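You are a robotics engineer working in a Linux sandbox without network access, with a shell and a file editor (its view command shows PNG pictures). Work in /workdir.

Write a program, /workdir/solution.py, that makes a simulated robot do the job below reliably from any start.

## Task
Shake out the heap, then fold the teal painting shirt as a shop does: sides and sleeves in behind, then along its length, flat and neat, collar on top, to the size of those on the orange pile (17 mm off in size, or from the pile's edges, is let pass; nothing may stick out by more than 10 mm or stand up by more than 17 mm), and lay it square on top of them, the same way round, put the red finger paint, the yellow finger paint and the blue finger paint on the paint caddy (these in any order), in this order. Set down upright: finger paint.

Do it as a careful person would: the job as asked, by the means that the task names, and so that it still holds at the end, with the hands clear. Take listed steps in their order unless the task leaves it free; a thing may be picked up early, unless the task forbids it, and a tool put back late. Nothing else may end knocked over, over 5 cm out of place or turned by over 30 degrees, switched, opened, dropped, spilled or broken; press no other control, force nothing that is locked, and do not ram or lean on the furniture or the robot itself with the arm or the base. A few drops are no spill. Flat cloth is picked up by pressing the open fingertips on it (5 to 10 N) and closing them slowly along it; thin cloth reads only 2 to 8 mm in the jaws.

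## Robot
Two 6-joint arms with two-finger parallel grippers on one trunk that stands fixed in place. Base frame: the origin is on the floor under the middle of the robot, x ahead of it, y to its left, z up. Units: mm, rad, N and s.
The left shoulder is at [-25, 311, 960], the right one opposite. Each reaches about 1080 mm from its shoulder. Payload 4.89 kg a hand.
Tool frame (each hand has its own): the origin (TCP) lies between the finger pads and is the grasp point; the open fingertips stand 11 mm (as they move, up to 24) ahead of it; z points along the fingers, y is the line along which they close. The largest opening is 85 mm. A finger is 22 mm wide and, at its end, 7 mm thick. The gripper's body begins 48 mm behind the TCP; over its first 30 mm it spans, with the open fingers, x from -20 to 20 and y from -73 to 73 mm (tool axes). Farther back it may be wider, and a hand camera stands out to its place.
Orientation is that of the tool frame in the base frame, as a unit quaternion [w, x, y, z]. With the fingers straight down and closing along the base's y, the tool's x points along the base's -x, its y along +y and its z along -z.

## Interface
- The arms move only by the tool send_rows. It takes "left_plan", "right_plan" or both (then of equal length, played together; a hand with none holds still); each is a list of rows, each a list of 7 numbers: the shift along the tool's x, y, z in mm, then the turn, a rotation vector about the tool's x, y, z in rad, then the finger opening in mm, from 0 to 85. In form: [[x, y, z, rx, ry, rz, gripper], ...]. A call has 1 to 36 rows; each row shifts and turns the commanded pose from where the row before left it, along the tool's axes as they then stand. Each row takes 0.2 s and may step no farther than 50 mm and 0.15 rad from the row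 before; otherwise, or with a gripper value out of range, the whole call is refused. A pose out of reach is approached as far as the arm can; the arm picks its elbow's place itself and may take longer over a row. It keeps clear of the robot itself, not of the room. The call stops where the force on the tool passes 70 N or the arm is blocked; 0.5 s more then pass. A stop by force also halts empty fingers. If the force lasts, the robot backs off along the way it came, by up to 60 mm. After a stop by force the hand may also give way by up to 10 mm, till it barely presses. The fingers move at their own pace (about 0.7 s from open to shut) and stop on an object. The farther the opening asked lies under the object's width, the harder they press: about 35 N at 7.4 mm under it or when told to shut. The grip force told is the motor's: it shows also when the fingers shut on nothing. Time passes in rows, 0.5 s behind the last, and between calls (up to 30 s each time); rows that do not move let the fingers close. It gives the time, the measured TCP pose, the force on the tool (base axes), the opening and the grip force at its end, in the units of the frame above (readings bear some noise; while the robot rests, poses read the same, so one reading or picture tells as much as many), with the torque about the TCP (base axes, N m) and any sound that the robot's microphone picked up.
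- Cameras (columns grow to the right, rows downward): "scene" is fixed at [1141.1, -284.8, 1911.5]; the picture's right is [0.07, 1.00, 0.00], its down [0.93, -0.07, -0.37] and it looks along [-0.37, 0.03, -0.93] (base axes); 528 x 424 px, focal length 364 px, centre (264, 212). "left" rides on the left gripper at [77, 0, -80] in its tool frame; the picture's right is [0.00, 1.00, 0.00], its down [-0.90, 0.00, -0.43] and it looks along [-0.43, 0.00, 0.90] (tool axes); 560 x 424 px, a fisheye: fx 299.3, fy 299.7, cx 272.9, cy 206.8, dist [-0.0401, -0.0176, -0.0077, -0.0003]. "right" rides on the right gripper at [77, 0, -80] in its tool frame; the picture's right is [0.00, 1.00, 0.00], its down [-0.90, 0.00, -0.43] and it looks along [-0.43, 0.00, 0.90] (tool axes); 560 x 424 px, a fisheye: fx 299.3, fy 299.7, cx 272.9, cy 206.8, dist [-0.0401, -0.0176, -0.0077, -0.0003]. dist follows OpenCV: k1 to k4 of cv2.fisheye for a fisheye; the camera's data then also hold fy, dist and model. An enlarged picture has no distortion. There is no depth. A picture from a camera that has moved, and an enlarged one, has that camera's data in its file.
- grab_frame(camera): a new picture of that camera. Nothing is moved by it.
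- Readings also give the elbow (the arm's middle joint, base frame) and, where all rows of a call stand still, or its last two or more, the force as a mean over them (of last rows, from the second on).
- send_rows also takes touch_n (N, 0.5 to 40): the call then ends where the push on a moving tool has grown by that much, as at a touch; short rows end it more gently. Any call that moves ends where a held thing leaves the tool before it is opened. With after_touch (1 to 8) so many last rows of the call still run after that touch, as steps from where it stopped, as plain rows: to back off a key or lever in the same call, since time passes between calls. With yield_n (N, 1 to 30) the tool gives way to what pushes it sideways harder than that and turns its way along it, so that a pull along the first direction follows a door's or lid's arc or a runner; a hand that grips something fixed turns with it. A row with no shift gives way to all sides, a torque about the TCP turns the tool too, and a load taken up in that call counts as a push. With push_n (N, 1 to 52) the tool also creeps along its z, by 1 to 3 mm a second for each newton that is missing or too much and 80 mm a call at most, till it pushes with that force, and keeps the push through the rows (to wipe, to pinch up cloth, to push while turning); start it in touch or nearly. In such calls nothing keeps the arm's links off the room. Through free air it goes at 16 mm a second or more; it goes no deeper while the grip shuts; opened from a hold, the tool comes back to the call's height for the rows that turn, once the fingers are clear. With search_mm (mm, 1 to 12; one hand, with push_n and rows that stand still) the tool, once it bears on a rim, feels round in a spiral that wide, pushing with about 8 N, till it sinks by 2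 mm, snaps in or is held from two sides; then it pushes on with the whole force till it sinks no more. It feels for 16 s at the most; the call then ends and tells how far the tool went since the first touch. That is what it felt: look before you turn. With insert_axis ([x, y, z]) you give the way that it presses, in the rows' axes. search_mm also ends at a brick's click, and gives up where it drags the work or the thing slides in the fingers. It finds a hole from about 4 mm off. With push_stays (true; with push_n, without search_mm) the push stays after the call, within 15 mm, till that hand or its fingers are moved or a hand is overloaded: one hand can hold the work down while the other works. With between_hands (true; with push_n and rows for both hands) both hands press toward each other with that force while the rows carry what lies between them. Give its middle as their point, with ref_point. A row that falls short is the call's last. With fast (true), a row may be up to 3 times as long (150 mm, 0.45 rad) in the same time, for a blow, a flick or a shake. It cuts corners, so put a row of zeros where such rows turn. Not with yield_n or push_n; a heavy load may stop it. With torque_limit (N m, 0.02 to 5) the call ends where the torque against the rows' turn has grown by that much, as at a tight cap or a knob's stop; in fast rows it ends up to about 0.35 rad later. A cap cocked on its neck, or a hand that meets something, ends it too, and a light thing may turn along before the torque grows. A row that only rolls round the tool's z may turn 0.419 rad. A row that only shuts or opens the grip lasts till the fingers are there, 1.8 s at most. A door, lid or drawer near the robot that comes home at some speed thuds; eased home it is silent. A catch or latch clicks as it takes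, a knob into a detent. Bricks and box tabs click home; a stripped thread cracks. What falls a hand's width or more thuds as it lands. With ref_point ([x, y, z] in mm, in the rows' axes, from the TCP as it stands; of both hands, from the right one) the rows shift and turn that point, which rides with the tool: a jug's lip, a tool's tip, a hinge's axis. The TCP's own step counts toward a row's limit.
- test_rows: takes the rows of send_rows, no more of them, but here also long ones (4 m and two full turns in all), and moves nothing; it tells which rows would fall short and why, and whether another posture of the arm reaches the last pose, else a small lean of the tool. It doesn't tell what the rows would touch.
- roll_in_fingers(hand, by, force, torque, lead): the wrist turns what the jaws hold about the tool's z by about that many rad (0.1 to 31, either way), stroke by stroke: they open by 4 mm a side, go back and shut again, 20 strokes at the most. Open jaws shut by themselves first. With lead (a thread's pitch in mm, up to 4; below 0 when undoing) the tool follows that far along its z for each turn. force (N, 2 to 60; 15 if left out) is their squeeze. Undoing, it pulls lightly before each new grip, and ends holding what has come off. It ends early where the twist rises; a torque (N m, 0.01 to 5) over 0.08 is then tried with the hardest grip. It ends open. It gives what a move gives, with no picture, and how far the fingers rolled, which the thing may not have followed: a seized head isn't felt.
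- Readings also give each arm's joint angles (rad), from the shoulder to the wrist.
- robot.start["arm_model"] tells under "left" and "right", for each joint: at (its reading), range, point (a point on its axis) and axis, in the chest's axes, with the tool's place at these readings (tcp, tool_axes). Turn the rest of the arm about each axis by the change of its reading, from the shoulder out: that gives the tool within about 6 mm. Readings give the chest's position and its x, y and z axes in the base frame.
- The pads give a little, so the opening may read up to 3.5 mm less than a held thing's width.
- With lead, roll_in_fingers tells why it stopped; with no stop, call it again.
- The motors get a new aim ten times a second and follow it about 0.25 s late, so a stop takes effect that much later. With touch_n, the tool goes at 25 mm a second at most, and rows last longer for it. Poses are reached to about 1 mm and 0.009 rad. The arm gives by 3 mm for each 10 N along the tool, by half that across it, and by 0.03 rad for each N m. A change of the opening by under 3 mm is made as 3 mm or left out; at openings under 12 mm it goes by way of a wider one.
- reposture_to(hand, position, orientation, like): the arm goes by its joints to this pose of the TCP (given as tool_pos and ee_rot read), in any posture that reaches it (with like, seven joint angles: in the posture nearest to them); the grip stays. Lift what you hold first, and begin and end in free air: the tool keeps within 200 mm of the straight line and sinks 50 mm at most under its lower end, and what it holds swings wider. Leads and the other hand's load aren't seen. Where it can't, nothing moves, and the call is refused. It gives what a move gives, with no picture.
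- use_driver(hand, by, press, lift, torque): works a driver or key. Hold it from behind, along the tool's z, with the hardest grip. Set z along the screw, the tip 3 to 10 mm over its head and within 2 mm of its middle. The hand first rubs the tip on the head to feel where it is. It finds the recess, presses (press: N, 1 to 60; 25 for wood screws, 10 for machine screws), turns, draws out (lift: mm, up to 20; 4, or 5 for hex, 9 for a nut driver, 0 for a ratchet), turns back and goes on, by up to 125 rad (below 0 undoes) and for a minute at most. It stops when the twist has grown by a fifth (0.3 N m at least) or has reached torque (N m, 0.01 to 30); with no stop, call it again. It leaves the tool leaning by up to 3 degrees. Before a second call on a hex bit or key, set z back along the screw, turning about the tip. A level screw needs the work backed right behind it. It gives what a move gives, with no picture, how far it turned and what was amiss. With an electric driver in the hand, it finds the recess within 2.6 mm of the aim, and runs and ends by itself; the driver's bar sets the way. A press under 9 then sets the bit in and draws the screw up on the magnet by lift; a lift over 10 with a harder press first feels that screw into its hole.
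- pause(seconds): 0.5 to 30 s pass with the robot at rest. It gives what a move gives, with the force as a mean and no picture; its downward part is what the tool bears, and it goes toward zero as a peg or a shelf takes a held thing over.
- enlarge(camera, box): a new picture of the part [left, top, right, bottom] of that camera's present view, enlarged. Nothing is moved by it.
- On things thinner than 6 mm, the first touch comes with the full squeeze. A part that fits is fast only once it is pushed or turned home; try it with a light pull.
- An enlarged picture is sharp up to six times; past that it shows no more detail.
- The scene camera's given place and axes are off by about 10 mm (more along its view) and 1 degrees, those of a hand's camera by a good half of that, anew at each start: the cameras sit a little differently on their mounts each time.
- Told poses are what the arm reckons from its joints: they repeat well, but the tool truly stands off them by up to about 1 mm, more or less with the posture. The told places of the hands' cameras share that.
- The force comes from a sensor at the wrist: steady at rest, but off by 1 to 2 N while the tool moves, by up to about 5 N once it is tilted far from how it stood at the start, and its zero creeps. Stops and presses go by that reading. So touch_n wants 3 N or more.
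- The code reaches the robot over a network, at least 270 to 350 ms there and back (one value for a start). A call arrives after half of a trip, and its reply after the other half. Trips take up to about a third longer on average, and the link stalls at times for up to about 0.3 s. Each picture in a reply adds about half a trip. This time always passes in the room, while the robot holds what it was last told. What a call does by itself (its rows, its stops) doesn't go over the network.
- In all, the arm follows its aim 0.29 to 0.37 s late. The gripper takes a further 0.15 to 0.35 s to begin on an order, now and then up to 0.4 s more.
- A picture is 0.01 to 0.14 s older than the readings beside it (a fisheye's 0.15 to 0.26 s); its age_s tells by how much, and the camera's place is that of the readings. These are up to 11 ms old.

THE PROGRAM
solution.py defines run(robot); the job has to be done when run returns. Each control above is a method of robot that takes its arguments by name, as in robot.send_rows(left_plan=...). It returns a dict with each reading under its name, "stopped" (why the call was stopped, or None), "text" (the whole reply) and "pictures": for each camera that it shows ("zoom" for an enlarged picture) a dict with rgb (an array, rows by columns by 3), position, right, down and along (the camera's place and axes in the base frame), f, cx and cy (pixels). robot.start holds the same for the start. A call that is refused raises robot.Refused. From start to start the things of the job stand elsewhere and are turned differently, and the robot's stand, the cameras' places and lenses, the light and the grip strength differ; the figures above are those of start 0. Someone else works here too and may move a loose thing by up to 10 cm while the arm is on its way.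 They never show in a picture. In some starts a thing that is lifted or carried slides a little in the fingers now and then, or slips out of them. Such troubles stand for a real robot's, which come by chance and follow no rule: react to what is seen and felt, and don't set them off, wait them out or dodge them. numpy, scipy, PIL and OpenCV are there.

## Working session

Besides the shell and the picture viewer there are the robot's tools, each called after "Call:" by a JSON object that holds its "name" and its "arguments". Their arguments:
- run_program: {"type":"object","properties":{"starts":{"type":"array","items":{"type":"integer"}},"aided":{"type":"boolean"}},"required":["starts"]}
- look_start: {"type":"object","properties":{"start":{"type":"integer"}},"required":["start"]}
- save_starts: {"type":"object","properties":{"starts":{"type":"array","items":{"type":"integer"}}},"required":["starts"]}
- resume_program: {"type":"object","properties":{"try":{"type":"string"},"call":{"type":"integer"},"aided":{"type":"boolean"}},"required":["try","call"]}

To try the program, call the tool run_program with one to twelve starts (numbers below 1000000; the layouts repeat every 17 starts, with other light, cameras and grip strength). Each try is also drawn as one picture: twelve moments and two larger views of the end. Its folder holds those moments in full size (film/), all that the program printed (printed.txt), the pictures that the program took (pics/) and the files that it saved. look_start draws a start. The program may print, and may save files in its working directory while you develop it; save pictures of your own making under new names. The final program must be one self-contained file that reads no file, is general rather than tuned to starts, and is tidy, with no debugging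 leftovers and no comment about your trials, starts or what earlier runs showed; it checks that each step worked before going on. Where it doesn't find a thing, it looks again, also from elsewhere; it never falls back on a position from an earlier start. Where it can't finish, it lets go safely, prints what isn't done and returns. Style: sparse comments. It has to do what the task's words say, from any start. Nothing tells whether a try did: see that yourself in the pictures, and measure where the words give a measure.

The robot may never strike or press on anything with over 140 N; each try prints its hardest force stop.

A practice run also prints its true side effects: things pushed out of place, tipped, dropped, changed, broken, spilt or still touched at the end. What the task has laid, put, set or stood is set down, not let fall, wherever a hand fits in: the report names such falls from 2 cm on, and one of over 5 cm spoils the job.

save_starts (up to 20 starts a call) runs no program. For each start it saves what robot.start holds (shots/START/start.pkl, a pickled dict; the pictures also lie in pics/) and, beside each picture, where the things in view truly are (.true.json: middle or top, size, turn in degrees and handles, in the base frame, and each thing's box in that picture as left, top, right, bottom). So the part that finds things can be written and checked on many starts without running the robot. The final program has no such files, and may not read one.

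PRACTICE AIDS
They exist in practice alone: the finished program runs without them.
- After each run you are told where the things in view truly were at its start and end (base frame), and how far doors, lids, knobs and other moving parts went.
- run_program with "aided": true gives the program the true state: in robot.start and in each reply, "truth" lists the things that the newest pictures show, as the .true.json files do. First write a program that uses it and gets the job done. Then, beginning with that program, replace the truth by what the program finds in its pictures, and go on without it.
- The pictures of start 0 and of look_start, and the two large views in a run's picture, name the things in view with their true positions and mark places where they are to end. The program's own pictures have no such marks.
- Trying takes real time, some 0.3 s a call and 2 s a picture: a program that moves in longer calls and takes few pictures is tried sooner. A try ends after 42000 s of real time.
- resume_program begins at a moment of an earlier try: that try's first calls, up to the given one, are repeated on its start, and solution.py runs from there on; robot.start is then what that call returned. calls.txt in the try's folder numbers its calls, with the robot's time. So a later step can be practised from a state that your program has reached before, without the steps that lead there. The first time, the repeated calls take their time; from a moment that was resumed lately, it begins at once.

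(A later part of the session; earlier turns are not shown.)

```bash
mkdir -p /workdir/dev && cd /workdir && cat > dev/lib0.py <<'EOF'
import time, pickle
import numpy as np, cv2
from scipy.spatial.transform import Rotation as Rot, Slerp

DOWN = np.array([[-1., 0, 0], [0, 1, 0], [0, 0, -1]])
def quat_R(q): return Rot.from_quat([q[1], q[2], q[3], q[0]]).as_matrix()
def R_quat(R):
    q = Rot.from_matrix(R).as_quat(); return [q[3], q[0], q[1], q[2]]
def rz(a): return Rot.from_rotvec([0, 0, a]).as_matrix()
def ry(a): return Rot.from_rotvec([0, a, 0]).as_matrix()
def rx(a): return Rot.from_rotvec([a, 0, 0]).as_matrix()
def unit(v):
    v = np.asarray(v, float); return v / np.linalg.norm(v)
def frame(z, y):
    z = unit(z); y = np.asarray(y, float); y = unit(y - z * (y @ z)); return np.column_stack([np.cross(y, z), y, z])
rad = np.radians

class Bot:
    def __init__(s, robot):
        s.r = robot; s.last = robot.start
        s.grip = {h: (85. if robot.start[h + '_opening'] > 80 else (0. if robot.start[h + '_opening'] < 12 else robot.start[h + '_opening'])) for h in ('left', 'right')}
    def pos(s, h): return np.array(s.last[h + '_tool_pos'], float)
    def R(s, h): return quat_R(s.last[h + '_ee_rot'])
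    def call(s, name, **k):
        t = time.time(); o = getattr(s.r, name)(**k)
        if 'left_tool_pos' in o: s.last = o
        l = s.last
        print(f"{name} real {time.time()-t:.1f} t={o.get('time')} stop={o.get('stopped')} pics={list(o.get('pictures',{}))}",
              *[f"| {h[0]} {l[h+'_tool_pos']} F{l[h+'_force']} o{l[h+'_opening']}" for h in ('left', 'right')])
        for t in o.get('truth', []) if not isinstance(o.get('truth'), dict) else o['truth'].get('things', []):
            if isinstance(t, dict) and 'teal' in t.get('name', ''): print('     ', {k: v for k, v in t.items() if k not in ('name', 'box', 'corners')}); break
        return o
    def rows(s, h, poses):
        p, R = s.pos(h), s.R(h); out = []
        for q, S, g in poses:
            out.append([*map(float, R.T @ (q - p)), *map(float, Rot.from_matrix(R.T @ S).as_rotvec()), float(g)]); p, R = q, S
        return out
    def go(s, left=None, right=None, step=45., turn=.14, n=1, hold=0, **k):
        tg = {h: t for h, t in (('left', left), ('right', right)) if t is not None}
        P = {}
        for h, t in tg.items():
            p = s.pos(h) if t[0] is None else np.array(t[0], float); R = s.R(h) if len(t) < 2 or t[1] is None else t[1]
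            if len(t) > 2 and t[2] is not None: s.grip[h] = t[2]
            P[h] = p, R
            n = max(n, int(np.ceil(np.linalg.norm(p - s.pos(h)) / step)), int(np.ceil(Rot.from_matrix(s.R(h).T @ R).magnitude() / turn)))
        paths = {}
        for h, (p, R) in P.items():
            p0, R0 = s.pos(h), s.R(h); w = Rot.from_matrix(R0.T @ R).as_rotvec()
            paths[h] = [(p0 + (p - p0) * u, R0 @ Rot.from_rotvec(w * u).as_matrix(), s.grip[h]) for u in [min(1, (i + 1) / n) for i in range(n + hold)]]
        return s.play(paths, **k)
    def play(s, paths, **k):
        rows = {h + '_plan': s.rows(h, p) for h, p in paths.items()}
        for h, p in paths.items(): s.grip[h] = p[-1][2]
        n = len(next(iter(rows.values())))
        for i in range(0, n, 36):
            o = s.call('send_rows', **{h: r[i:i + 36] for h, r in rows.items()}, **k)
            if o['stopped']: print(o['text'][:400]); break
        return o
    def zoom(s, box, cam='scene'): return s.call('enlarge', camera=cam, box=[int(v) for v in box])['pictures']['zoom']
    def shot(s, cam='scene'): return s.call('grab_frame', camera=cam)['pictures'][cam]

def project(c, P):
    P = np.asarray(P, float); d = P - c['position']; x, y, z = d @ c['right'], d @ c['down'], d @ c['along']
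    if c.get('model') == 'fisheye':
        r = np.hypot(x, y) + 1e-9; t = np.arctan2(r, z); k = c['dist']; td = t * (1 + k[0] * t**2 + k[1] * t**4 + k[2] * t**6 + k[3] * t**8)
        return np.stack([c['cx'] + c['f'] * td * x / r, c['cy'] + c['fy'] * td * y / r], -1)
    return np.stack([c['cx'] + c['f'] * x / z, c['cy'] + c.get('fy', c['f']) * y / z], -1)
def box_of(c, p, r):
    u = project(c, p); k = r * c['f'] / np.linalg.norm(np.array(p) - c['position'])
    return [max(0, u[0] - k), max(0, u[1] - k), min(528, u[0] + k), min(424, u[1] + k)]
EOF
cat > dev/mk.sh <<'EOF'
#!/bin/bash
cd /workdir; cat dev/lib0.py "$@" > solution.py
EOF
chmod +x dev/mk.sh
cat > dev/e1.py <<'EOF'

def run(robot):
    b = Bot(robot); c = robot.start['pictures']['scene']
    print(robot.start.get('truth'))
    print([m for m in dir(robot) if not m.startswith('_')])
    z = b.zoom(box_of(c, [737, 237, 772], 160)); print({k: (v if k != 'rgb' else v.shape) for k, v in z.items()})
    b.zoom(box_of(c, [860, -40, 772], 200))
    b.zoom(box_of(c, [800, -700, 772], 250))
    o = b.go(left=([737, 237, 950], DOWN, 85)); print(o['text']); print(o.keys())
    b.go(left=([737, 237, 790], DOWN, 85))
    b.go(left=(None, None, 0), hold=3)
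    b.go(left=([737, 237, 1300], DOWN))
    b.go(left=([700, -200, 1300], DOWN))
    b.shot('scene')
EOF
dev/mk.sh dev/e1.py
```

```text
(no output)
```

Call:
{"name": "run_program", "arguments": {"starts": [0], "aided": true}}

```text
start 0: the program ran to its end; ended at 15 s after 9 calls; force stops 0; side effects: paint shirt is still touched; picture: runs/002_start0/film.png
truly, at the start (base frame, mm): teal painting shirt middle [737.0, 237.0, 772.0], its own corners (two of the hem, then the upper outer ends) [[652.0, 223.0, 742.0], [729.0, 241.0, 741.0], [783.0, 137.0, 741.0], [681.0, 311.0, 741.0]], the middle of its top edge [826.0, 207.0, 742.0], 21% lying open; finger paint middle [767.0, -667.0, 772.0], turned -73.0 degrees; paint caddy middle [957.0, -681.0, 761.0], turned 20.0 degrees; finger paint middle [787.0, -749.0, 772.0], turned -73.0 degrees; finger paint middle [666.0, -760.0, 769.0], turned -111.0 degrees
truly, at the end (base frame, mm): teal painting shirt middle [731.0, 214.0, 1229.0], its own corners (two of the hem, then the upper outer ends) [[664.0, 171.0, 1157.0], [706.0, 212.0, 1206.0], [779.0, 162.0, 1175.0], [690.0, 233.0, 1061.0]], the middle of its top edge [817.0, 196.0, 1190.0], 12% lying open; finger paint middle [767.0, -667.0, 772.0], turned -73.0 degrees; paint caddy middle [957.0, -681.0, 761.0], turned 20.0 degrees; finger paint middle [787.0, -749.0, 772.0], turned -73.0 degrees; finger paint middle [666.0, -760.0, 769.0], turned -111.0 degrees
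, -0.771]
right_elbow: [52.1, -402.1, 1385.2]
left joints allow a turn about the tool's z of: [3.142, -2.967]
chest position: [-0.1, -0.2, 960.1]
chest axes: [[1.0, 0.0001, 0.0002], [-0.0001, 1.0, 0.0002], [-0.0002, -0.0002, 1.0]]
dict_keys(['stopped', 'text', 'time', 'left_tool_pos', 'left_ee_rot', 'left_force', 'left_wrist_torque', 'left_opening', 'left_grip_force', 'left_joint angles', 'left_elbow', 'right_tool_pos', 'right_ee_rot', 'right_force', 'right_wrist_torque', 'right_opening', 'right_grip_force', 'right_joint angles', 'right_elbow', "left joints allow a turn about the tool's z of", 'chest position', 'chest axes', 'truth', 'pictures'])
send_rows real 5.1 t=6.0 stop=None pics=[] | l [737.4, 237.5, 790.5] F[-0.7, 0.1, 0.8] o85.1 | r [483.5, -646.1, 1041.7] F[0.2, 0.1, 0.8] o85.1
      {'centre': [736.0, 239.0, 766.0], 'top_z': 821.0, 'own_corners': [[651.0, 223.0, 742.0], [729.0, 241.0, 741.0], [783.0, 137.0, 741.0], [681.0, 311.0, 741.0]], 'lies_open': 0.21, 'neck': [826.0, 207.0, 742.0]}
send_rows real 47.8 t=9.7 stop=None pics=[] | l [737.5, 237.4, 790.4] F[-0.6, -0.1, 1.2] o11.0 | r [483.7, -646.0, 1041.7] F[0.3, 0.0, 0.6] o85.1
      {'centre': [735.0, 240.0, 763.0], 'top_z': 820.0, 'own_corners': [[649.0, 224.0, 742.0], [726.0, 234.0, 741.0], [770.0, 144.0, 742.0], [681.0, 311.0, 741.0]], 'lies_open': 0.19, 'neck': [827.0, 207.0, 742.0]}
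send_rows real 51.6 t=13.1 stop=None pics=[] | l [735.1, 236.8, 1287.9] F[0.1, -0.3, -1.1] o11.0 | r [483.9, -646.1, 1041.5] F[-0.4, -0.4, 0.2] o85.1
      {'centre': [732.0, 234.0, 1230.0], 'top_z': 1317.0, 'own_corners': [[667.0, 191.0, 1159.0], [708.0, 233.0, 1207.0], [780.0, 181.0, 1177.0], [689.0, 246.0, 1063.0]], 'lies_open': 0.12, 'neck': [818.0, 215.0, 1190.0]}
send_rows real 20.4 t=14.3 stop=None pics=[] | l [732.7, 215.2, 1287.2] F[0.3, -0.2, -0.8] o11.0 | r [484.0, -645.8, 1041.6] F[-0.1, -0.3, -0.2] o85.1
      {'centre': [730.0, 212.0, 1228.0], 'top_z': 1316.0, 'own_corners': [[665.0, 168.0, 1158.0], [706.0, 211.0, 1206.0], [780.0, 163.0, 1175.0], [689.0, 221.0, 1062.0]], 'lies_open': 0.12, 'neck': [819.0, 195.0, 1191.0]}
grab_frame real 4.9 t=None stop=None pics=['scene'] | l [732.7, 215.2, 1287.2] F[0.3, -0.2, -0.8] o11.0 | r [484.0, -645.8, 1041.6] F[-0.1, -0.3, -0.2] o85.1
      {'centre': [730.0, 212.0, 1228.0], 'top_z': 1316.0, 'own_corners': [[663.0, 168.0, 1159.0], [705.0, 210.0, 1206.0], [780.0, 163.0, 1175.0], [689.0, 217.0, 1062.0]], 'lies_open': 0.13, 'neck': [818.0, 196.0, 1190.0]}
```

```bash
cd /workdir; ls -R runs/002_start0 | head -60; cat runs/002_start0/calls.txt; head -c 5000 runs/002_start0/printed.txt | cut -c1-900
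```

```text
runs/002_start0:
calls.txt
film
film.png
pics
printed.txt
solution.py

runs/002_start0/film:
00_0s.png
01_0s.png
02_6s.png
03_6s.png
04_6s.png
05_13s.png
06_13s.png
07_15s.png
08_15s.png
09_15s.png
10_15s.png
11_15s.png

runs/002_start0/pics:
000_left.json
000_left.png
000_right.json
000_right.png
000_scene.json
000_scene.png
001_zoom.json
001_zoom.png
002_zoom.json
002_zoom.png
003_zoom.json
003_zoom.png
011_scene.json
011_scene.png
1 0.2 s enlarge
2 0.7 s enlarge
3 1.1 s enlarge
4 4.2 s send_rows
5 6.0 s send_rows
6 9.7 s send_rows
7 13.1 s send_rows
8 14.3 s send_rows
9 14.7 s grab_frame
[{'name': 'teal painting shirt', 'centre': [737.0, 237.0, 772.0], 'corners': [[666.0, 334.0, 744.0], [633.0, 240.0, 751.0], [786.0, 121.0, 752.0], [847.0, 215.0, 746.0]], 'top_z': 848.0, 'own_corners': [[652.0, 223.0, 742.0], [729.0, 241.0, 741.0], [783.0, 137.0, 741.0], [681.0, 311.0, 741.0]], 'lies_open': 0.21, 'neck': [826.0, 207.0, 742.0]}, {'name': 'finger paint', 'centre': [767.0, -667.0, 772.0], 'size': [42.0, 42.0, 52.0], 'yaw': -73.0, 'tilt': 0, 'foot_top_z': [746.0, 798.0]}, {'name': 'paint caddy', 'centre': [957.0, -681.0, 761.0], 'size': [130.0, 125.0, 30.0], 'yaw': 20.0, 'tilt': 0, 'foot_top_z': [746.0, 776.0]}, {'name': 'finger paint', 'centre': [787.0, -749.0, 772.0], 'size': [42.0, 42.0, 52.0], 'yaw': -73.0, 'tilt': 0, 'foot_top_z': [746.0, 798.0]}, {'name': 'finger paint', 'centre': [666.0, -760.0, 769.0], 'size': [42.0, 42.0, 52.0], 'yaw': -111.0, 'tilt': 14, 'foot_top_
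['Refused', 'start']
enlarge real 0.5 t=None stop=None pics=['zoom'] | l [469.2, -69.7, 1108.4] F[0.0, 0.0, 0.0] o85.1 | r [483.7, -646.0, 1041.7] F[0.0, 0.0, 0.0] o85.1
      {'centre': [737.0, 237.0, 772.0], 'top_z': 848.0, 'own_corners': [[652.0, 223.0, 742.0], [729.0, 241.0, 741.0], [783.0, 137.0, 741.0], [681.0, 311.0, 741.0]], 'lies_open': 0.21, 'neck': [826.0, 207.0, 742.0]}
{'position': array([1141.1, -284.8, 1911.5]), 'right': array([0.0713, 0.9975, 0.    ]), 'down': array([ 0.9259, -0.0661, -0.372 ]), 'along': array([-0.3711,  0.0265, -0.9282]), 'f': 1751.4, 'cx': -439.5, 'cy': 192.7, 'age_s': 0.093, 'rgb': (424, 528, 3)}
enlarge real 0.5 t=None stop=None pics=['zoom'] | l [469.2, -69.7, 1108.4] F[0.0, 0.0, 0.0] o85.1 | r [483.7, -646.0, 1041.7] F[0.0, 0.0, 0.0] o85.1
      {'centre': [737.0, 237.0, 772.0], 'top_z': 848.0, 'own_corners': [[652.0, 223.0, 742.0], [729.0, 241.0, 741.0], [783.0, 137.0, 741.0], [681.0, 311.0, 741.0]], 'lies_open': 0.21, 'neck': [826.0, 207.0, 742.0]}
enlarge real 0.6 t=None stop=None pics=['zoom'] | l [469.2, -69.7, 1108.4] F[0.0, 0.0, 0.0] o85.1 | r [483.7, -646.0, 1041.7] F[0.0, 0.0, 0.0] o85.1
      {'centre': [737.0, 237.0, 772.0], 'top_z': 848.0, 'own_corners': [[652.0, 223.0, 742.0], [729.0, 241.0, 741.0], [783.0, 137.0, 741.0], [681.0, 311.0, 741.0]], 'lies_open': 0.21, 'neck': [826.0, 207.0, 742.0]}
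send_rows real 2.0 t=4.2 stop=None pics=[] | l [736.6, 237.6, 950.3] F[-0.2, -0.3, 0.7] o85.1 | r [483.6, -646.1, 1041.7] F[0.4, -0.2, 0.1] o85.1
      {'centre': [737.0, 237.0, 772.0], 'top_z': 848.0, 'own_corners': [[652.0, 223.0, 742.0], [729.0, 241.0, 741.0], [783.0, 137.0, 741.0], [681.0, 311.0, 741.0]], 'lies_open': 0.21, 'neck': [826.0, 207.0, 742.0]}
time: 4.2
left_tool_pos: [736.6, 237.6, 950.3]
left_ee_rot: [-0.001, 0.0, 1.0, -0.001]
left_force: [-0.2, -0.3, 0.7]
left_wrist_torque: [0.02, -0.01, 0.01]
left_opening: 85.1
left_grip_force: 0.0
left_joint angles: [0.07, 0.543, 0.0, 1.372, 1.911, 1.567, 0.07]
left_elbow: [278.0, 398.1, 1324.0]
right_tool_pos: [483.6, -646.1, 1041.7]
right_ee_rot: [0.001, 0.001, 1.0, -0.001]
right_force: [0.4, -0.2, 0.1]
right_wrist_torque: [0.03, 0.07, 0.0]
right_opening: 85.1
right_grip_force: 0.1
right_joint angles: [-0.771, -0.042, 0.0, 1.874, 1.833, 1.571, -0.771]
right_elbow: [52.1, -402.1, 1385.2]
left joints allow a turn about the tool's z of: [3.142, -2.967]
chest position: [-0.1, -0.2, 960.1]
chest axes: [[1.0, 0.0001, 0.0002], [-0.0001, 1.0, 0.0002], [-0.0002, -0.0002, 1.0]]
dict_keys(['stopped', 'text', 'time', 'left_tool_pos', 'left_ee_rot', 'left_force', 'left_wrist_torque', 'left_opening', 'left_grip_force', 'left_joint angles', 'left_elbow', 'right_tool_pos', 'right_ee_rot', 'right_force', 'right_wrist_torque', 'right_opening', 'right_grip_force', 'right_joint angles', 'right_elbow', "left joints allow a turn about the tool's z of", 'chest position', 'chest axes', 'truth', 'pictures'])
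send_rows real 5.1 t=6.0 stop=None pics=[] | l [737.4, 237.5, 790.5] F[-0.7, 0.1, 0.8] o85.1 | r [483.5, -646.1, 1041.7] F[0.2, 0.1, 0.8] o85.1
      {'centre': [736.0, 239.0, 766.0], 'top_z': 821.0, 'own_corners': [[651.0, 223.0, 742.0], [729.0, 241.0, 741.0], [783.0, 137.0, 741.0], [681.0, 311.0, 741.0]], 'lies_open': 0.21, 'neck': [826.0, 207.0, 742.0]}
send_rows real 47.8 t=9.7 stop=None pics=[] | l [737.5, 237.4, 790.4] F[-0.6, -0.1, 1.2] o11.0 | r [483.7, -646.0, 1041.7] F[0.3, 0.0, 0.6] o85.1
      {'centre': [735.0, 240.0, 763.0], 'top_z': 820.0, 'own_corners': [[649.0, 224.0, 742.0], [726.0, 234.0, 741.0], [770.0, 144.0, 742.0], [681.0, 311.0, 741.0]], 'lies_open': 0.19, 'neck': [827.0, 207.0, 742.0]}
send_rows real 51.6 t=13.1 stop=None pics=[] | l [735.1, 236.8, 1287.9] F[0.1, -0.3, -1.1] o11.0 | r [483.9, -646.1, 1041.5] F[-0.4, -0.4, 0.2] o85.1
      {'centre': [732.0, 234.0, 1230.0], 'top_z': 1317.0, 'own_corners': [[667.0, 191.0, 1159.0], [708.0, 233.0, 1207.0], [780.0, 181.0, 1177.0], [689.0, 246.0, 1063.0]], 'lies_open': 0.12, 'neck': [818.0, 215.0, 1190.0]}
send_rows real 20.4 t=14.3 stop=None pics=[] | l [732.
```

View /workdir/runs/002_start0/film.png

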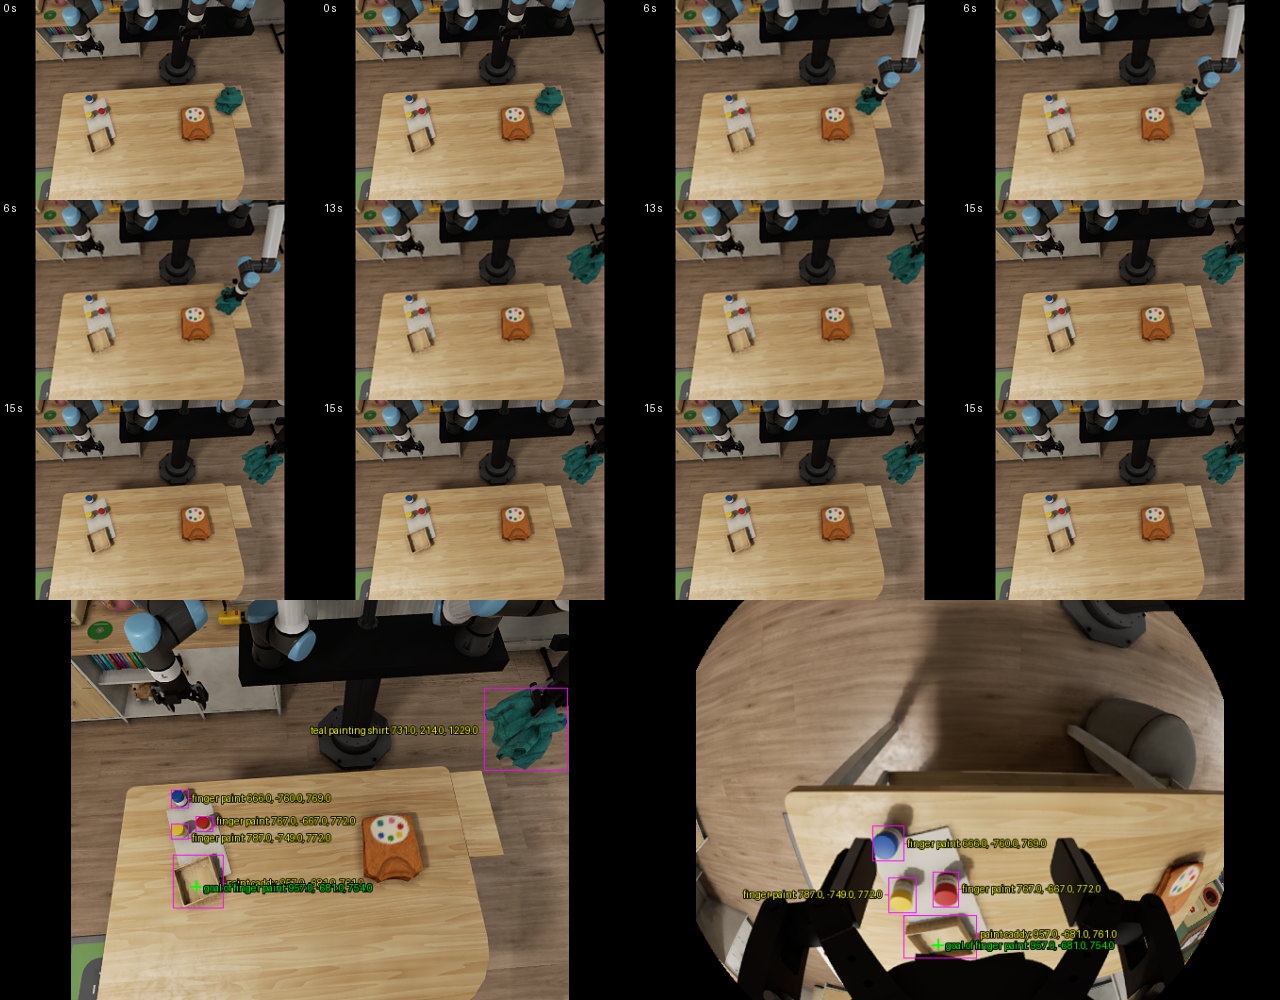

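```bash
cd /workdir; cat > dev/mont.py <<'EOF'
import sys, glob
from PIL import Image, ImageDraw
out=sys.argv[1]; cols=int(sys.argv[2]); sc=float(sys.argv[3]); fs=sys.argv[4:]
ims=[Image.open(f).convert('RGB') for f in fs]
w=int(max(i.width for i in ims)*sc); h=int(max(i.height for i in ims)*sc)
M=Image.new('RGB',(w*cols,h*((len(ims)+cols-1)//cols)))
for k,(i,f) in enumerate(zip(ims,fs)):
    i=i.resize((int(i.width*sc),int(i.height*sc)),Image.LANCZOS); d=ImageDraw.Draw(i); t='/'.join(f.split('/')[-3::2])[:-4] if f.count('/')>=2 else f; d.rectangle([0,0,6*len(t)+4,11],fill=0); d.text((2,0),t,fill=(255,255,0))
    M.paste(i,((k%cols)*w,(k//cols)*h))
M.save(out)
EOF
python3 dev/mont.py pics/a.png 3 1 runs/002_start0/pics/00[123]_zoom.png
```

```text
(no output)
```

View /workdir/pics/a.png

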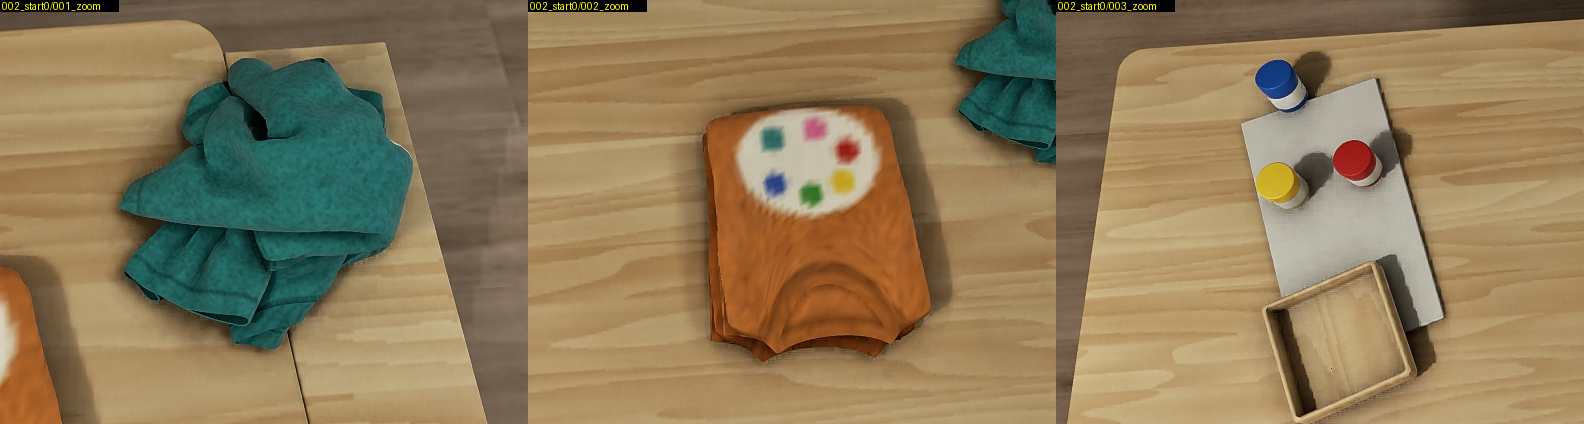

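```bash
cd /workdir; cat > dev/top.py <<'EOF'
import sys,pickle; sys.path.insert(0,'dev')
from lib0 import *
def ortho(c,z=740,x0=400,x1=1400,y0=-1150,y1=750,s=3.6):
    X,Y=np.meshgrid(np.arange(x0,x1,s),np.arange(y0,y1,s),indexing='ij')
    u=project(c,np.stack([X,Y,np.full_like(X,z)],-1)).astype(np.float32)
    return cv2.remap(c['rgb'],u[...,0]-.5,u[...,1]-.5,cv2.INTER_LINEAR)
if __name__=='__main__':
    ims=[]
    for s in range(17):
        st=pickle.load(open(f'shots/{s}/start.pkl','rb')); im=ortho(st['pictures']['scene']).copy()
        P=lambda x,y:(int((y+1150)/3.6),int((x-400)/3.6))
        for y,col in((420,(255,0,0)),(-420,(0,0,255))):
            for r in (920,1080): cv2.circle(im,P(60,y),int(r/3.6),col,1)
        cv2.line(im,P(400,0),P(1400,0),(0,0,0),1)
        cv2.putText(im,str(s),(5,20),0,.6,(255,255,0),2); ims.append(im)
    ims.append(ims[0]*0)
    M=np.vstack([np.hstack(ims[i:i+3]) for i in range(0,18,3)])
    cv2.imwrite('pics/a.png',M[...,::-1])
EOF
python3 dev/top.py
```

```text
(no output)
```

View /workdir/pics/a.png

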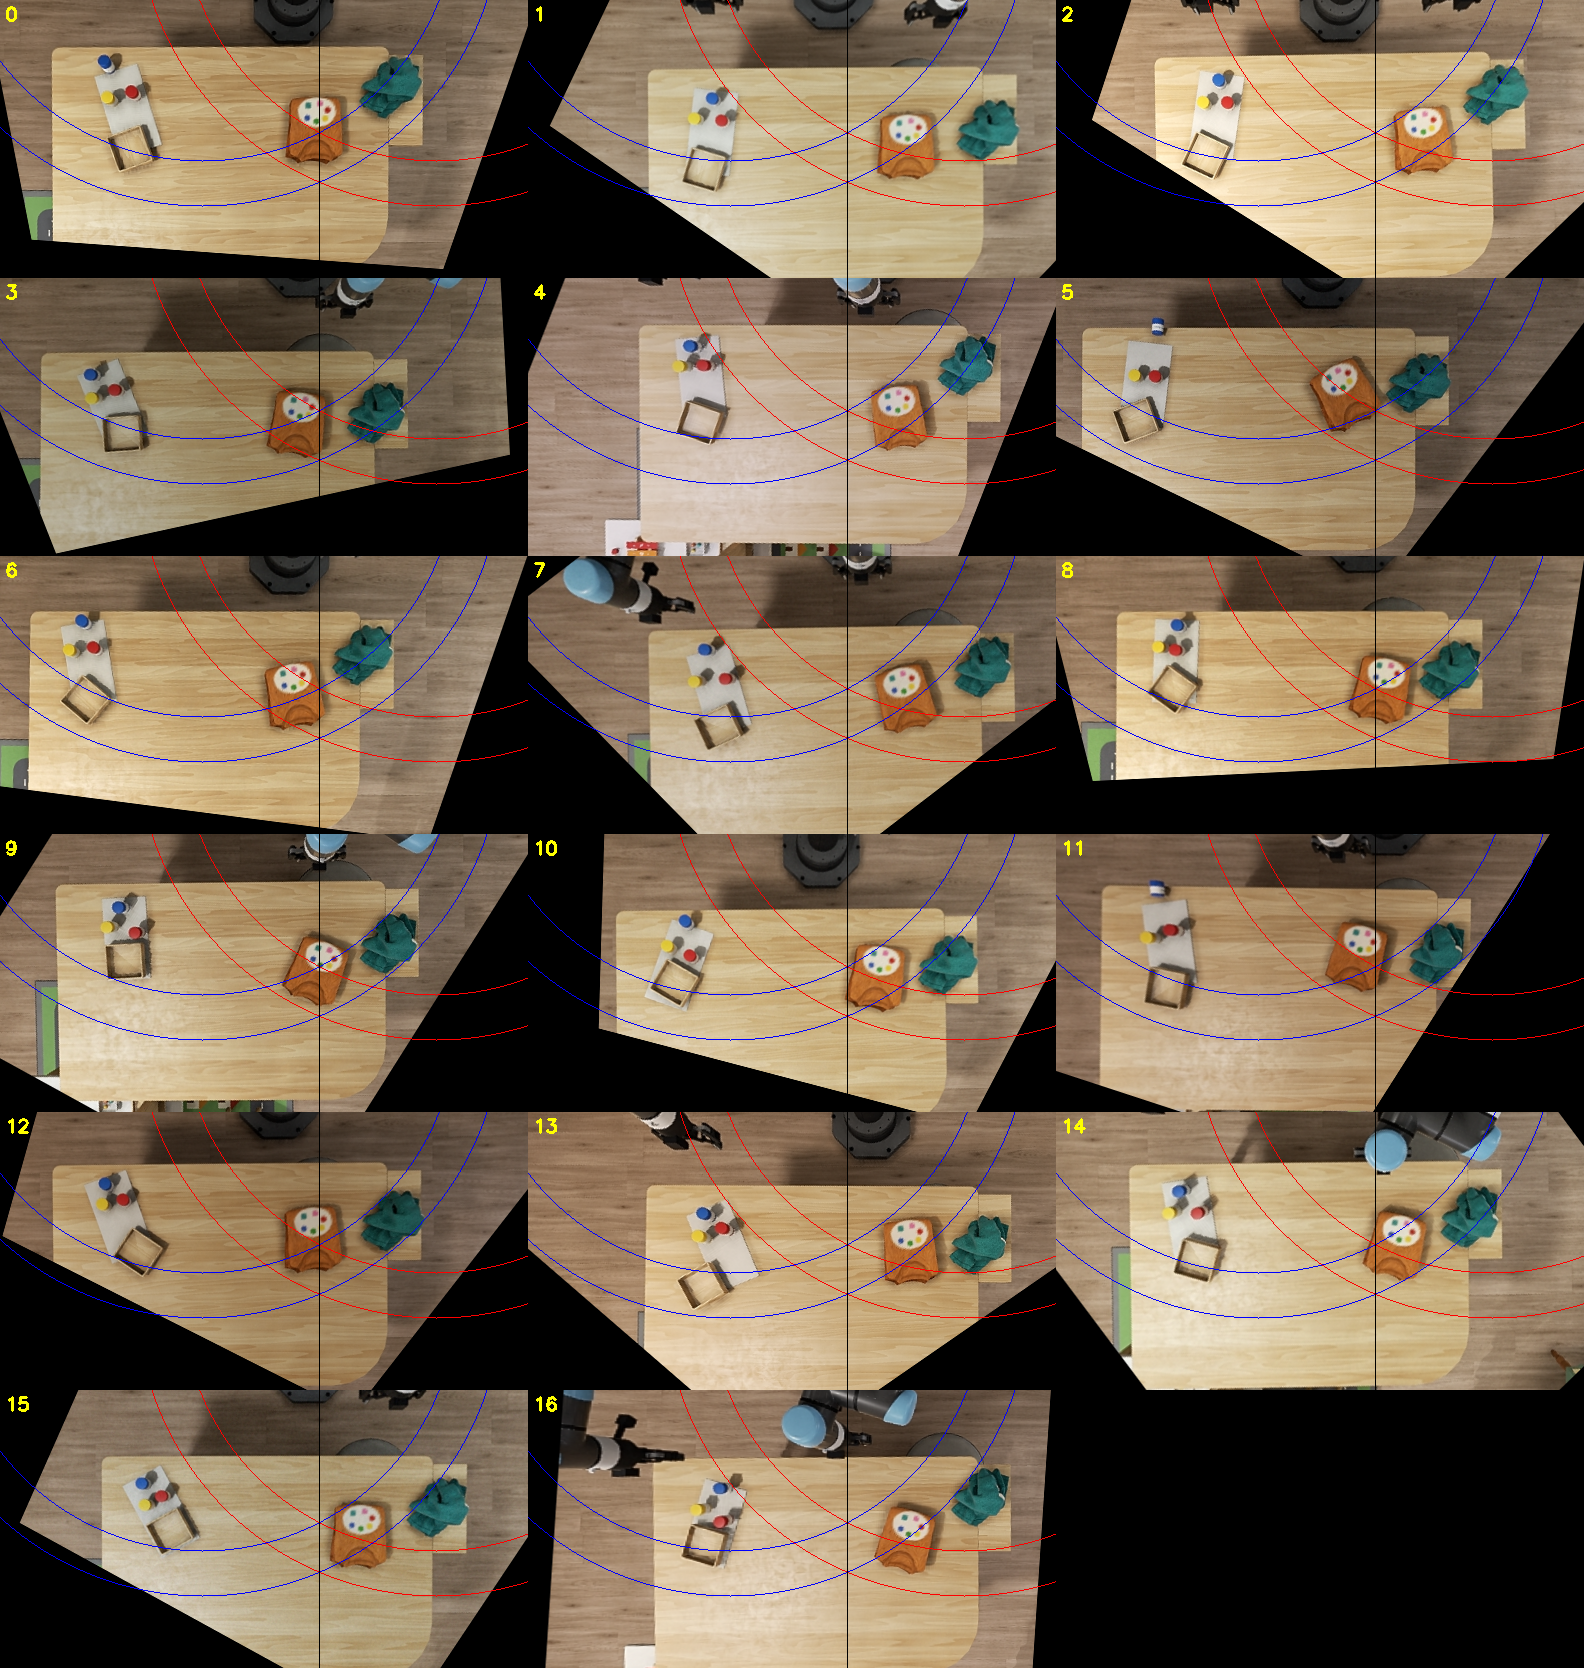

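```bash
cd /workdir; cat > dev/kin.py <<'EOF'
import sys,pickle; sys.path.insert(0,'dev')
from lib0 import *
def fk(m,q):
    R=np.eye(3); t=np.zeros(3); pts=[]
    for a,p,d in zip(m['axis'],m['point'],np.array(q)-m['at']):
        pts.append(R@p+t)
        if np.linalg.norm(a)<.5: continue
        Q=Rot.from_rotvec(unit(a)*d).as_matrix(); p=np.array(p)
        t=R@(p-Q@p)+t; R=R@Q
    return R@m['tcp']+t+[0,0,960], R@np.array(m['tool_axes']).T, np.array(pts)+[0,0,960]
if __name__=='__main__':
    st=pickle.load(open('shots/0/start.pkl','rb'))
    np.set_printoptions(precision=2,suppress=True)
    for h in('left','right'):
        m=st['arm_model'][h]
        for q in ([0,0,0,0,0,0,0],[0,0,0,np.pi/2,np.pi/2,np.pi/2,0],[0,0,0,np.pi/2,np.pi/2,np.pi/2+.3,0],[0,0,0,np.pi/2,np.pi/2+.3,np.pi/2,0],[.3,0,0,np.pi/2,np.pi/2,np.pi/2,0],[0,0,0,np.pi/2,np.pi/2,np.pi/2,.3]):
            p,R,pts=fk(m,q); print(h,np.round(q,2),p,R.T.ravel())
            if q[5]==0 or q[5]==np.pi/2 and q[4]==np.pi/2 and q[0]==0 and q[6]==0: print(pts)
EOF
python3 dev/kin.py
```

```text
left [0 0 0 0 0 0 0] [ 159.95   43.94 1777.01] [-1.  0. -0.  0. -0. -1. -0. -1.  0.]
[[  60.    420.    960.  ]
 [  60.06  281.99  960.  ]
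 [  60.06  281.99  960.  ]
 [  59.98  413.   1384.97]
 [  60.    412.98 1777.04]
 [  59.98  285.95 1777.04]
 [ 159.94  186.04 1777.06]]
left [0.   0.   0.   1.57 1.57 1.57 0.  ] [ 552.02  285.99 1142.94] [-1.  0. -0.  0.  1. -0.  0. -0. -1.]
[[  60.    420.    960.  ]
 [  60.06  281.99  960.  ]
 [  60.06  281.99  960.  ]
 [  59.98  413.   1384.97]
 [ 452.04  412.98 1384.95]
 [ 452.03  285.96 1384.95]
 [ 551.99  285.95 1285.04]]
left [0.   0.   0.   1.57 1.57 1.87 0.  ] [ 552.01  357.51 1153.76] [-1.    0.   -0.   -0.    0.96  0.3   0.    0.3  -0.96]
left [0.   0.   0.   1.57 1.87 1.57 0.  ] [ 619.07  285.99 1183.29] [-0.96  0.   -0.3   0.    1.   -0.    0.3  -0.   -0.96]
left [0.3  0.   0.   1.57 1.57 1.57 0.  ] [ 490.44  146.58 1142.94] [-0.96  0.3  -0.    0.3   0.96 -0.    0.   -0.   -1.  ]
left [0.   0.   0.   1.57 1.57 1.57 0.3 ] [ 552.    285.99 1142.94] [-0.96 -0.3  -0.   -0.3   0.96 -0.    0.   -0.   -1.  ]
right [0 0 0 0 0 0 0] [ 160.    -43.92 1776.94] [-1. -0.  0.  0. -0.  1. -0.  1.  0.]
[[  60.   -420.    960.  ]
 [  60.02 -281.96  960.  ]
 [  60.02 -281.96  960.  ]
 [  60.01 -412.97 1384.98]
 [  60.01 -412.99 1776.98]
 [  60.02 -285.98 1776.98]
 [ 159.99 -186.02 1776.99]]
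right [0.   0.   0.   1.57 1.57 1.57 0.  ] [ 552.02 -285.99 1142.92] [-1.  0. -0.  0.  1.  0.  0.  0. -1.]
[[  60.   -420.    960.  ]
 [  60.02 -281.96  960.  ]
 [  60.02 -281.96  960.  ]
 [  60.01 -412.97 1384.98]
 [ 452.   -412.97 1384.98]
 [ 452.01 -285.96 1384.98]
 [ 551.99 -285.94 1285.02]]
right [0.   0.   0.   1.57 1.57 1.87 0.  ] [ 552.02 -357.52 1153.74] [-1.    0.   -0.    0.    0.96 -0.3   0.   -0.3  -0.96]
right [0.   0.   0.   1.57 1.87 1.57 0.  ] [ 619.08 -285.99 1183.29] [-0.96  0.   -0.3   0.    1.    0.    0.3   0.   -0.96]
right [0.3  0.   0.   1.57 1.57 1.57 0.  ] [ 490.44 -146.58 1142.92] [-0.96 -0.3  -0.   -0.3   0.96  0.    0.    0.   -1.  ]
right [0.   0.   0.   1.57 1.57 1.57 0.3 ] [ 552.   -285.99 1142.92] [-0.96  0.3  -0.    0.3   0.96  0.    0.    0.   -1.  ]
```

```bash
cd /workdir; cat >> dev/lib0.py <<'EOF'

def joints(h, p, R, flip=1):
    """Joint angles for a tool pose, and the reach that is left (mm)."""
    M = np.diag([1., 1 if h == 'left' else -1, 1]); p = M @ np.asarray(p, float); z = M @ R[:, 2]; x = M @ R[:, 0]
    w = p - 242 * z - [60, 420, 960]; r = np.hypot(w[0], w[1])
    if r < 140: return None, -999
    q1 = -np.arctan2(w[1], w[0]) - np.arcsin(134 / r)
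    d = np.array([np.cos(q1), -np.sin(q1), 0]); n = np.array([-np.sin(q1), -np.cos(q1), 0])
    q5 = flip * np.arccos(np.clip(z @ n, -.9999, .9999)); u = (z - np.cos(q5) * n) / np.sin(q5)
    phi = np.arctan2(-u @ d, -u[2]); a5 = np.cos(phi) * d - [0, 0, np.sin(phi)]
    w1 = w - 100 * a5; a, b = w1 @ d, w1[2]; L = np.hypot(a, b)
    q3 = np.arccos(np.clip((L * L - 425**2 - 392**2) / (2 * 425 * 392), -1, 1))
    q2 = np.arctan2(a, b) - np.arctan2(392 * np.sin(q3), 425 + 392 * np.cos(q3))
    q6 = np.arctan2(-x @ np.cross(z, -a5), -x @ a5)
    return np.array([q1, q2, 0, q3, (q2 + q3 - phi + 1.3) % (2 * np.pi) - 1.3, q5, q6]), 817 - L
def outward(h, p):
    w = np.array(p[:2], float) - [60, 420 if h == 'left' else -420]; a = np.arctan2(w[1], w[0])
    return a + (1 if h == 'left' else -1) * np.arcsin(134 / np.linalg.norm(w))
def pose(az, tilt=0., roll=0.):
    """Fingers tilted from straight down toward the azimuth az; they close across az when roll is 0."""
    return rz(az) @ ry(-tilt) @ DOWN @ rz(roll)
EOF
cat > /tmp/t.py <<'EOF'
import sys; sys.path.insert(0,'dev')
from lib0 import *
np.set_printoptions(precision=3,suppress=True)
for s in (0,5):
    st=pickle.load(open(f'shots/{s}/start.pkl','rb'))
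    for h in('left','right'): print(joints(h,st[h+'_tool_pos'],quat_R(st[h+'_ee_rot'])), st[h+'_joint angles'])
print(joints('left',[732.7, 215.2, 1287.2],DOWN))
for z in (745,900,1000,1100,1200,1300,1400,1500):
    out=[]
    for t in (0,15,30,45,60,90,120):
        r=300
        while joints('right',[60+r,-420,z],pose(outward('right',[60+r,-420]),rad(t)))[1]>10: r+=2
        out.append(r)
    print(z,out)
c=pickle.load(open('shots/0/start.pkl','rb'))['pictures']['scene']
import json
z=json.load(open('runs/002_start0/pics/001_zoom.json')); z={k:np.array(v) for k,v in z.items()}
print(project(z,[[652.0, 223.0, 742.0], [729.0, 241.0, 741.0], [783.0, 137.0, 741.0], [681.0, 311.0, 741.0],[826.0, 207.0, 742.0]]))
EOF
python3 /tmp/t.py
```

```text
(array([0.663, 0.316, 0.   , 1.289, 1.605, 1.571, 0.663]), np.float64(163.60891135697125)) [0.663, 0.316, 0.0, 1.288, 1.604, 1.571, 0.663]
(array([-0.772, -0.042,  0.   ,  1.874,  1.833,  1.572, -0.77 ]), np.float64(332.2980945158729)) [-0.771, -0.042, 0.0, 1.874, 1.833, 1.571, -0.771]
(array([0.564, 0.197, 0.   , 1.429, 1.625, 1.57 , 0.56 ]), np.float64(199.48523223899372)) [0.564, 0.197, 0.0, 1.429, 1.627, 1.571, 0.562]
(array([-1.263, -0.088,  0.   ,  2.004,  1.917,  1.571, -1.263]), np.float64(376.235861118267)) [-1.264, -0.087, 0.0, 2.004, 1.916, 1.571, -1.264]
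(array([0.104, 0.804, 0.   , 0.   , 0.804, 1.571, 0.104]), np.float64(-3.0251367865782868))
745 [918, 976, 1022, 1050, 1056, 300, 858]
900 [898, 962, 1018, 1058, 1076, 300, 932]
1000 [868, 938, 1000, 1046, 1072, 300, 960]
1100 [822, 898, 968, 1022, 1058, 300, 974]
1200 [760, 842, 920, 984, 1028, 300, 976]
1300 [674, 764, 852, 928, 984, 300, 966]
1400 [550, 656, 760, 852, 924, 300, 942]
1500 [328, 482, 626, 746, 838, 300, 906]
[[205.613 122.439]
 [252.36  219.401]
 [123.004 300.842]
 [333.028 151.476]
 [234.988 352.344]]
```

```bash
cd /workdir; cat >> dev/lib0.py <<'EOF'
def shirt(b):
    for t in b.last.get('truth', []):
        if 'teal' in t['name']: return t
def pinch(b, h, p, R, opening=60, push=7, n=6):
    b.go(**{h: ([p[0], p[1], 790], R, opening)})
    b.go(**{h: ([p[0], p[1], 748], R)}, step=6, touch_n=4)
    q = b.pos(h); R = b.R(h)
    return b.play({h: [(q, R, opening * (1 - (i + 1) / n)) for i in range(n)]}, push_n=push)
EOF
cat > dev/e2.py <<'EOF'

def run(robot):
    b = Bot(robot); t = shirt(b); c = np.array(t['centre']); tip = np.array(t['own_corners'][2])
    d = unit((c - tip)[:2]); p = tip[:2] + 18 * d
    az = np.arctan2(d[1], d[0]) - np.pi / 2
    Rr = frame([0.3, 1, 0.1], [0, 0, 1]) 
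    print(joints('right', [400, -450, 1100], Rr), joints('right', [400, -450, 1100], Rr @ rz(np.pi)))
    Rr = frame([0.3, 1, 0.1], [-1, 0, 0]) 
    Rr = Rr if Rr[2, 0] > 0 else Rr @ rz(np.pi)
    print(joints('right', [400, -450, 1100], Rr))
    b.go(left=([p[0], p[1], 900], pose(az), 50))
    b.call('reposture_to', hand='right', position=[400, -450, 1100], orientation=R_quat(Rr), like=list(joints('right', [400, -450, 1100], Rr)[0]))
    b.shot('left'); b.shot('right')
    pinch(b, 'left', p, pose(az), 50)
    b.go(left=([p[0] - 60, p[1], 1000], pose(az, .3)))
    b.go(left=([p[0] - 100, p[1], 1350], pose(az, .7)))
    b.go(left=([560, 50, 1450], pose(-.4, .7)))
    b.shot('right'); b.shot('scene')
EOF
dev/mk.sh dev/e2.py
```

```text
(no output)
```

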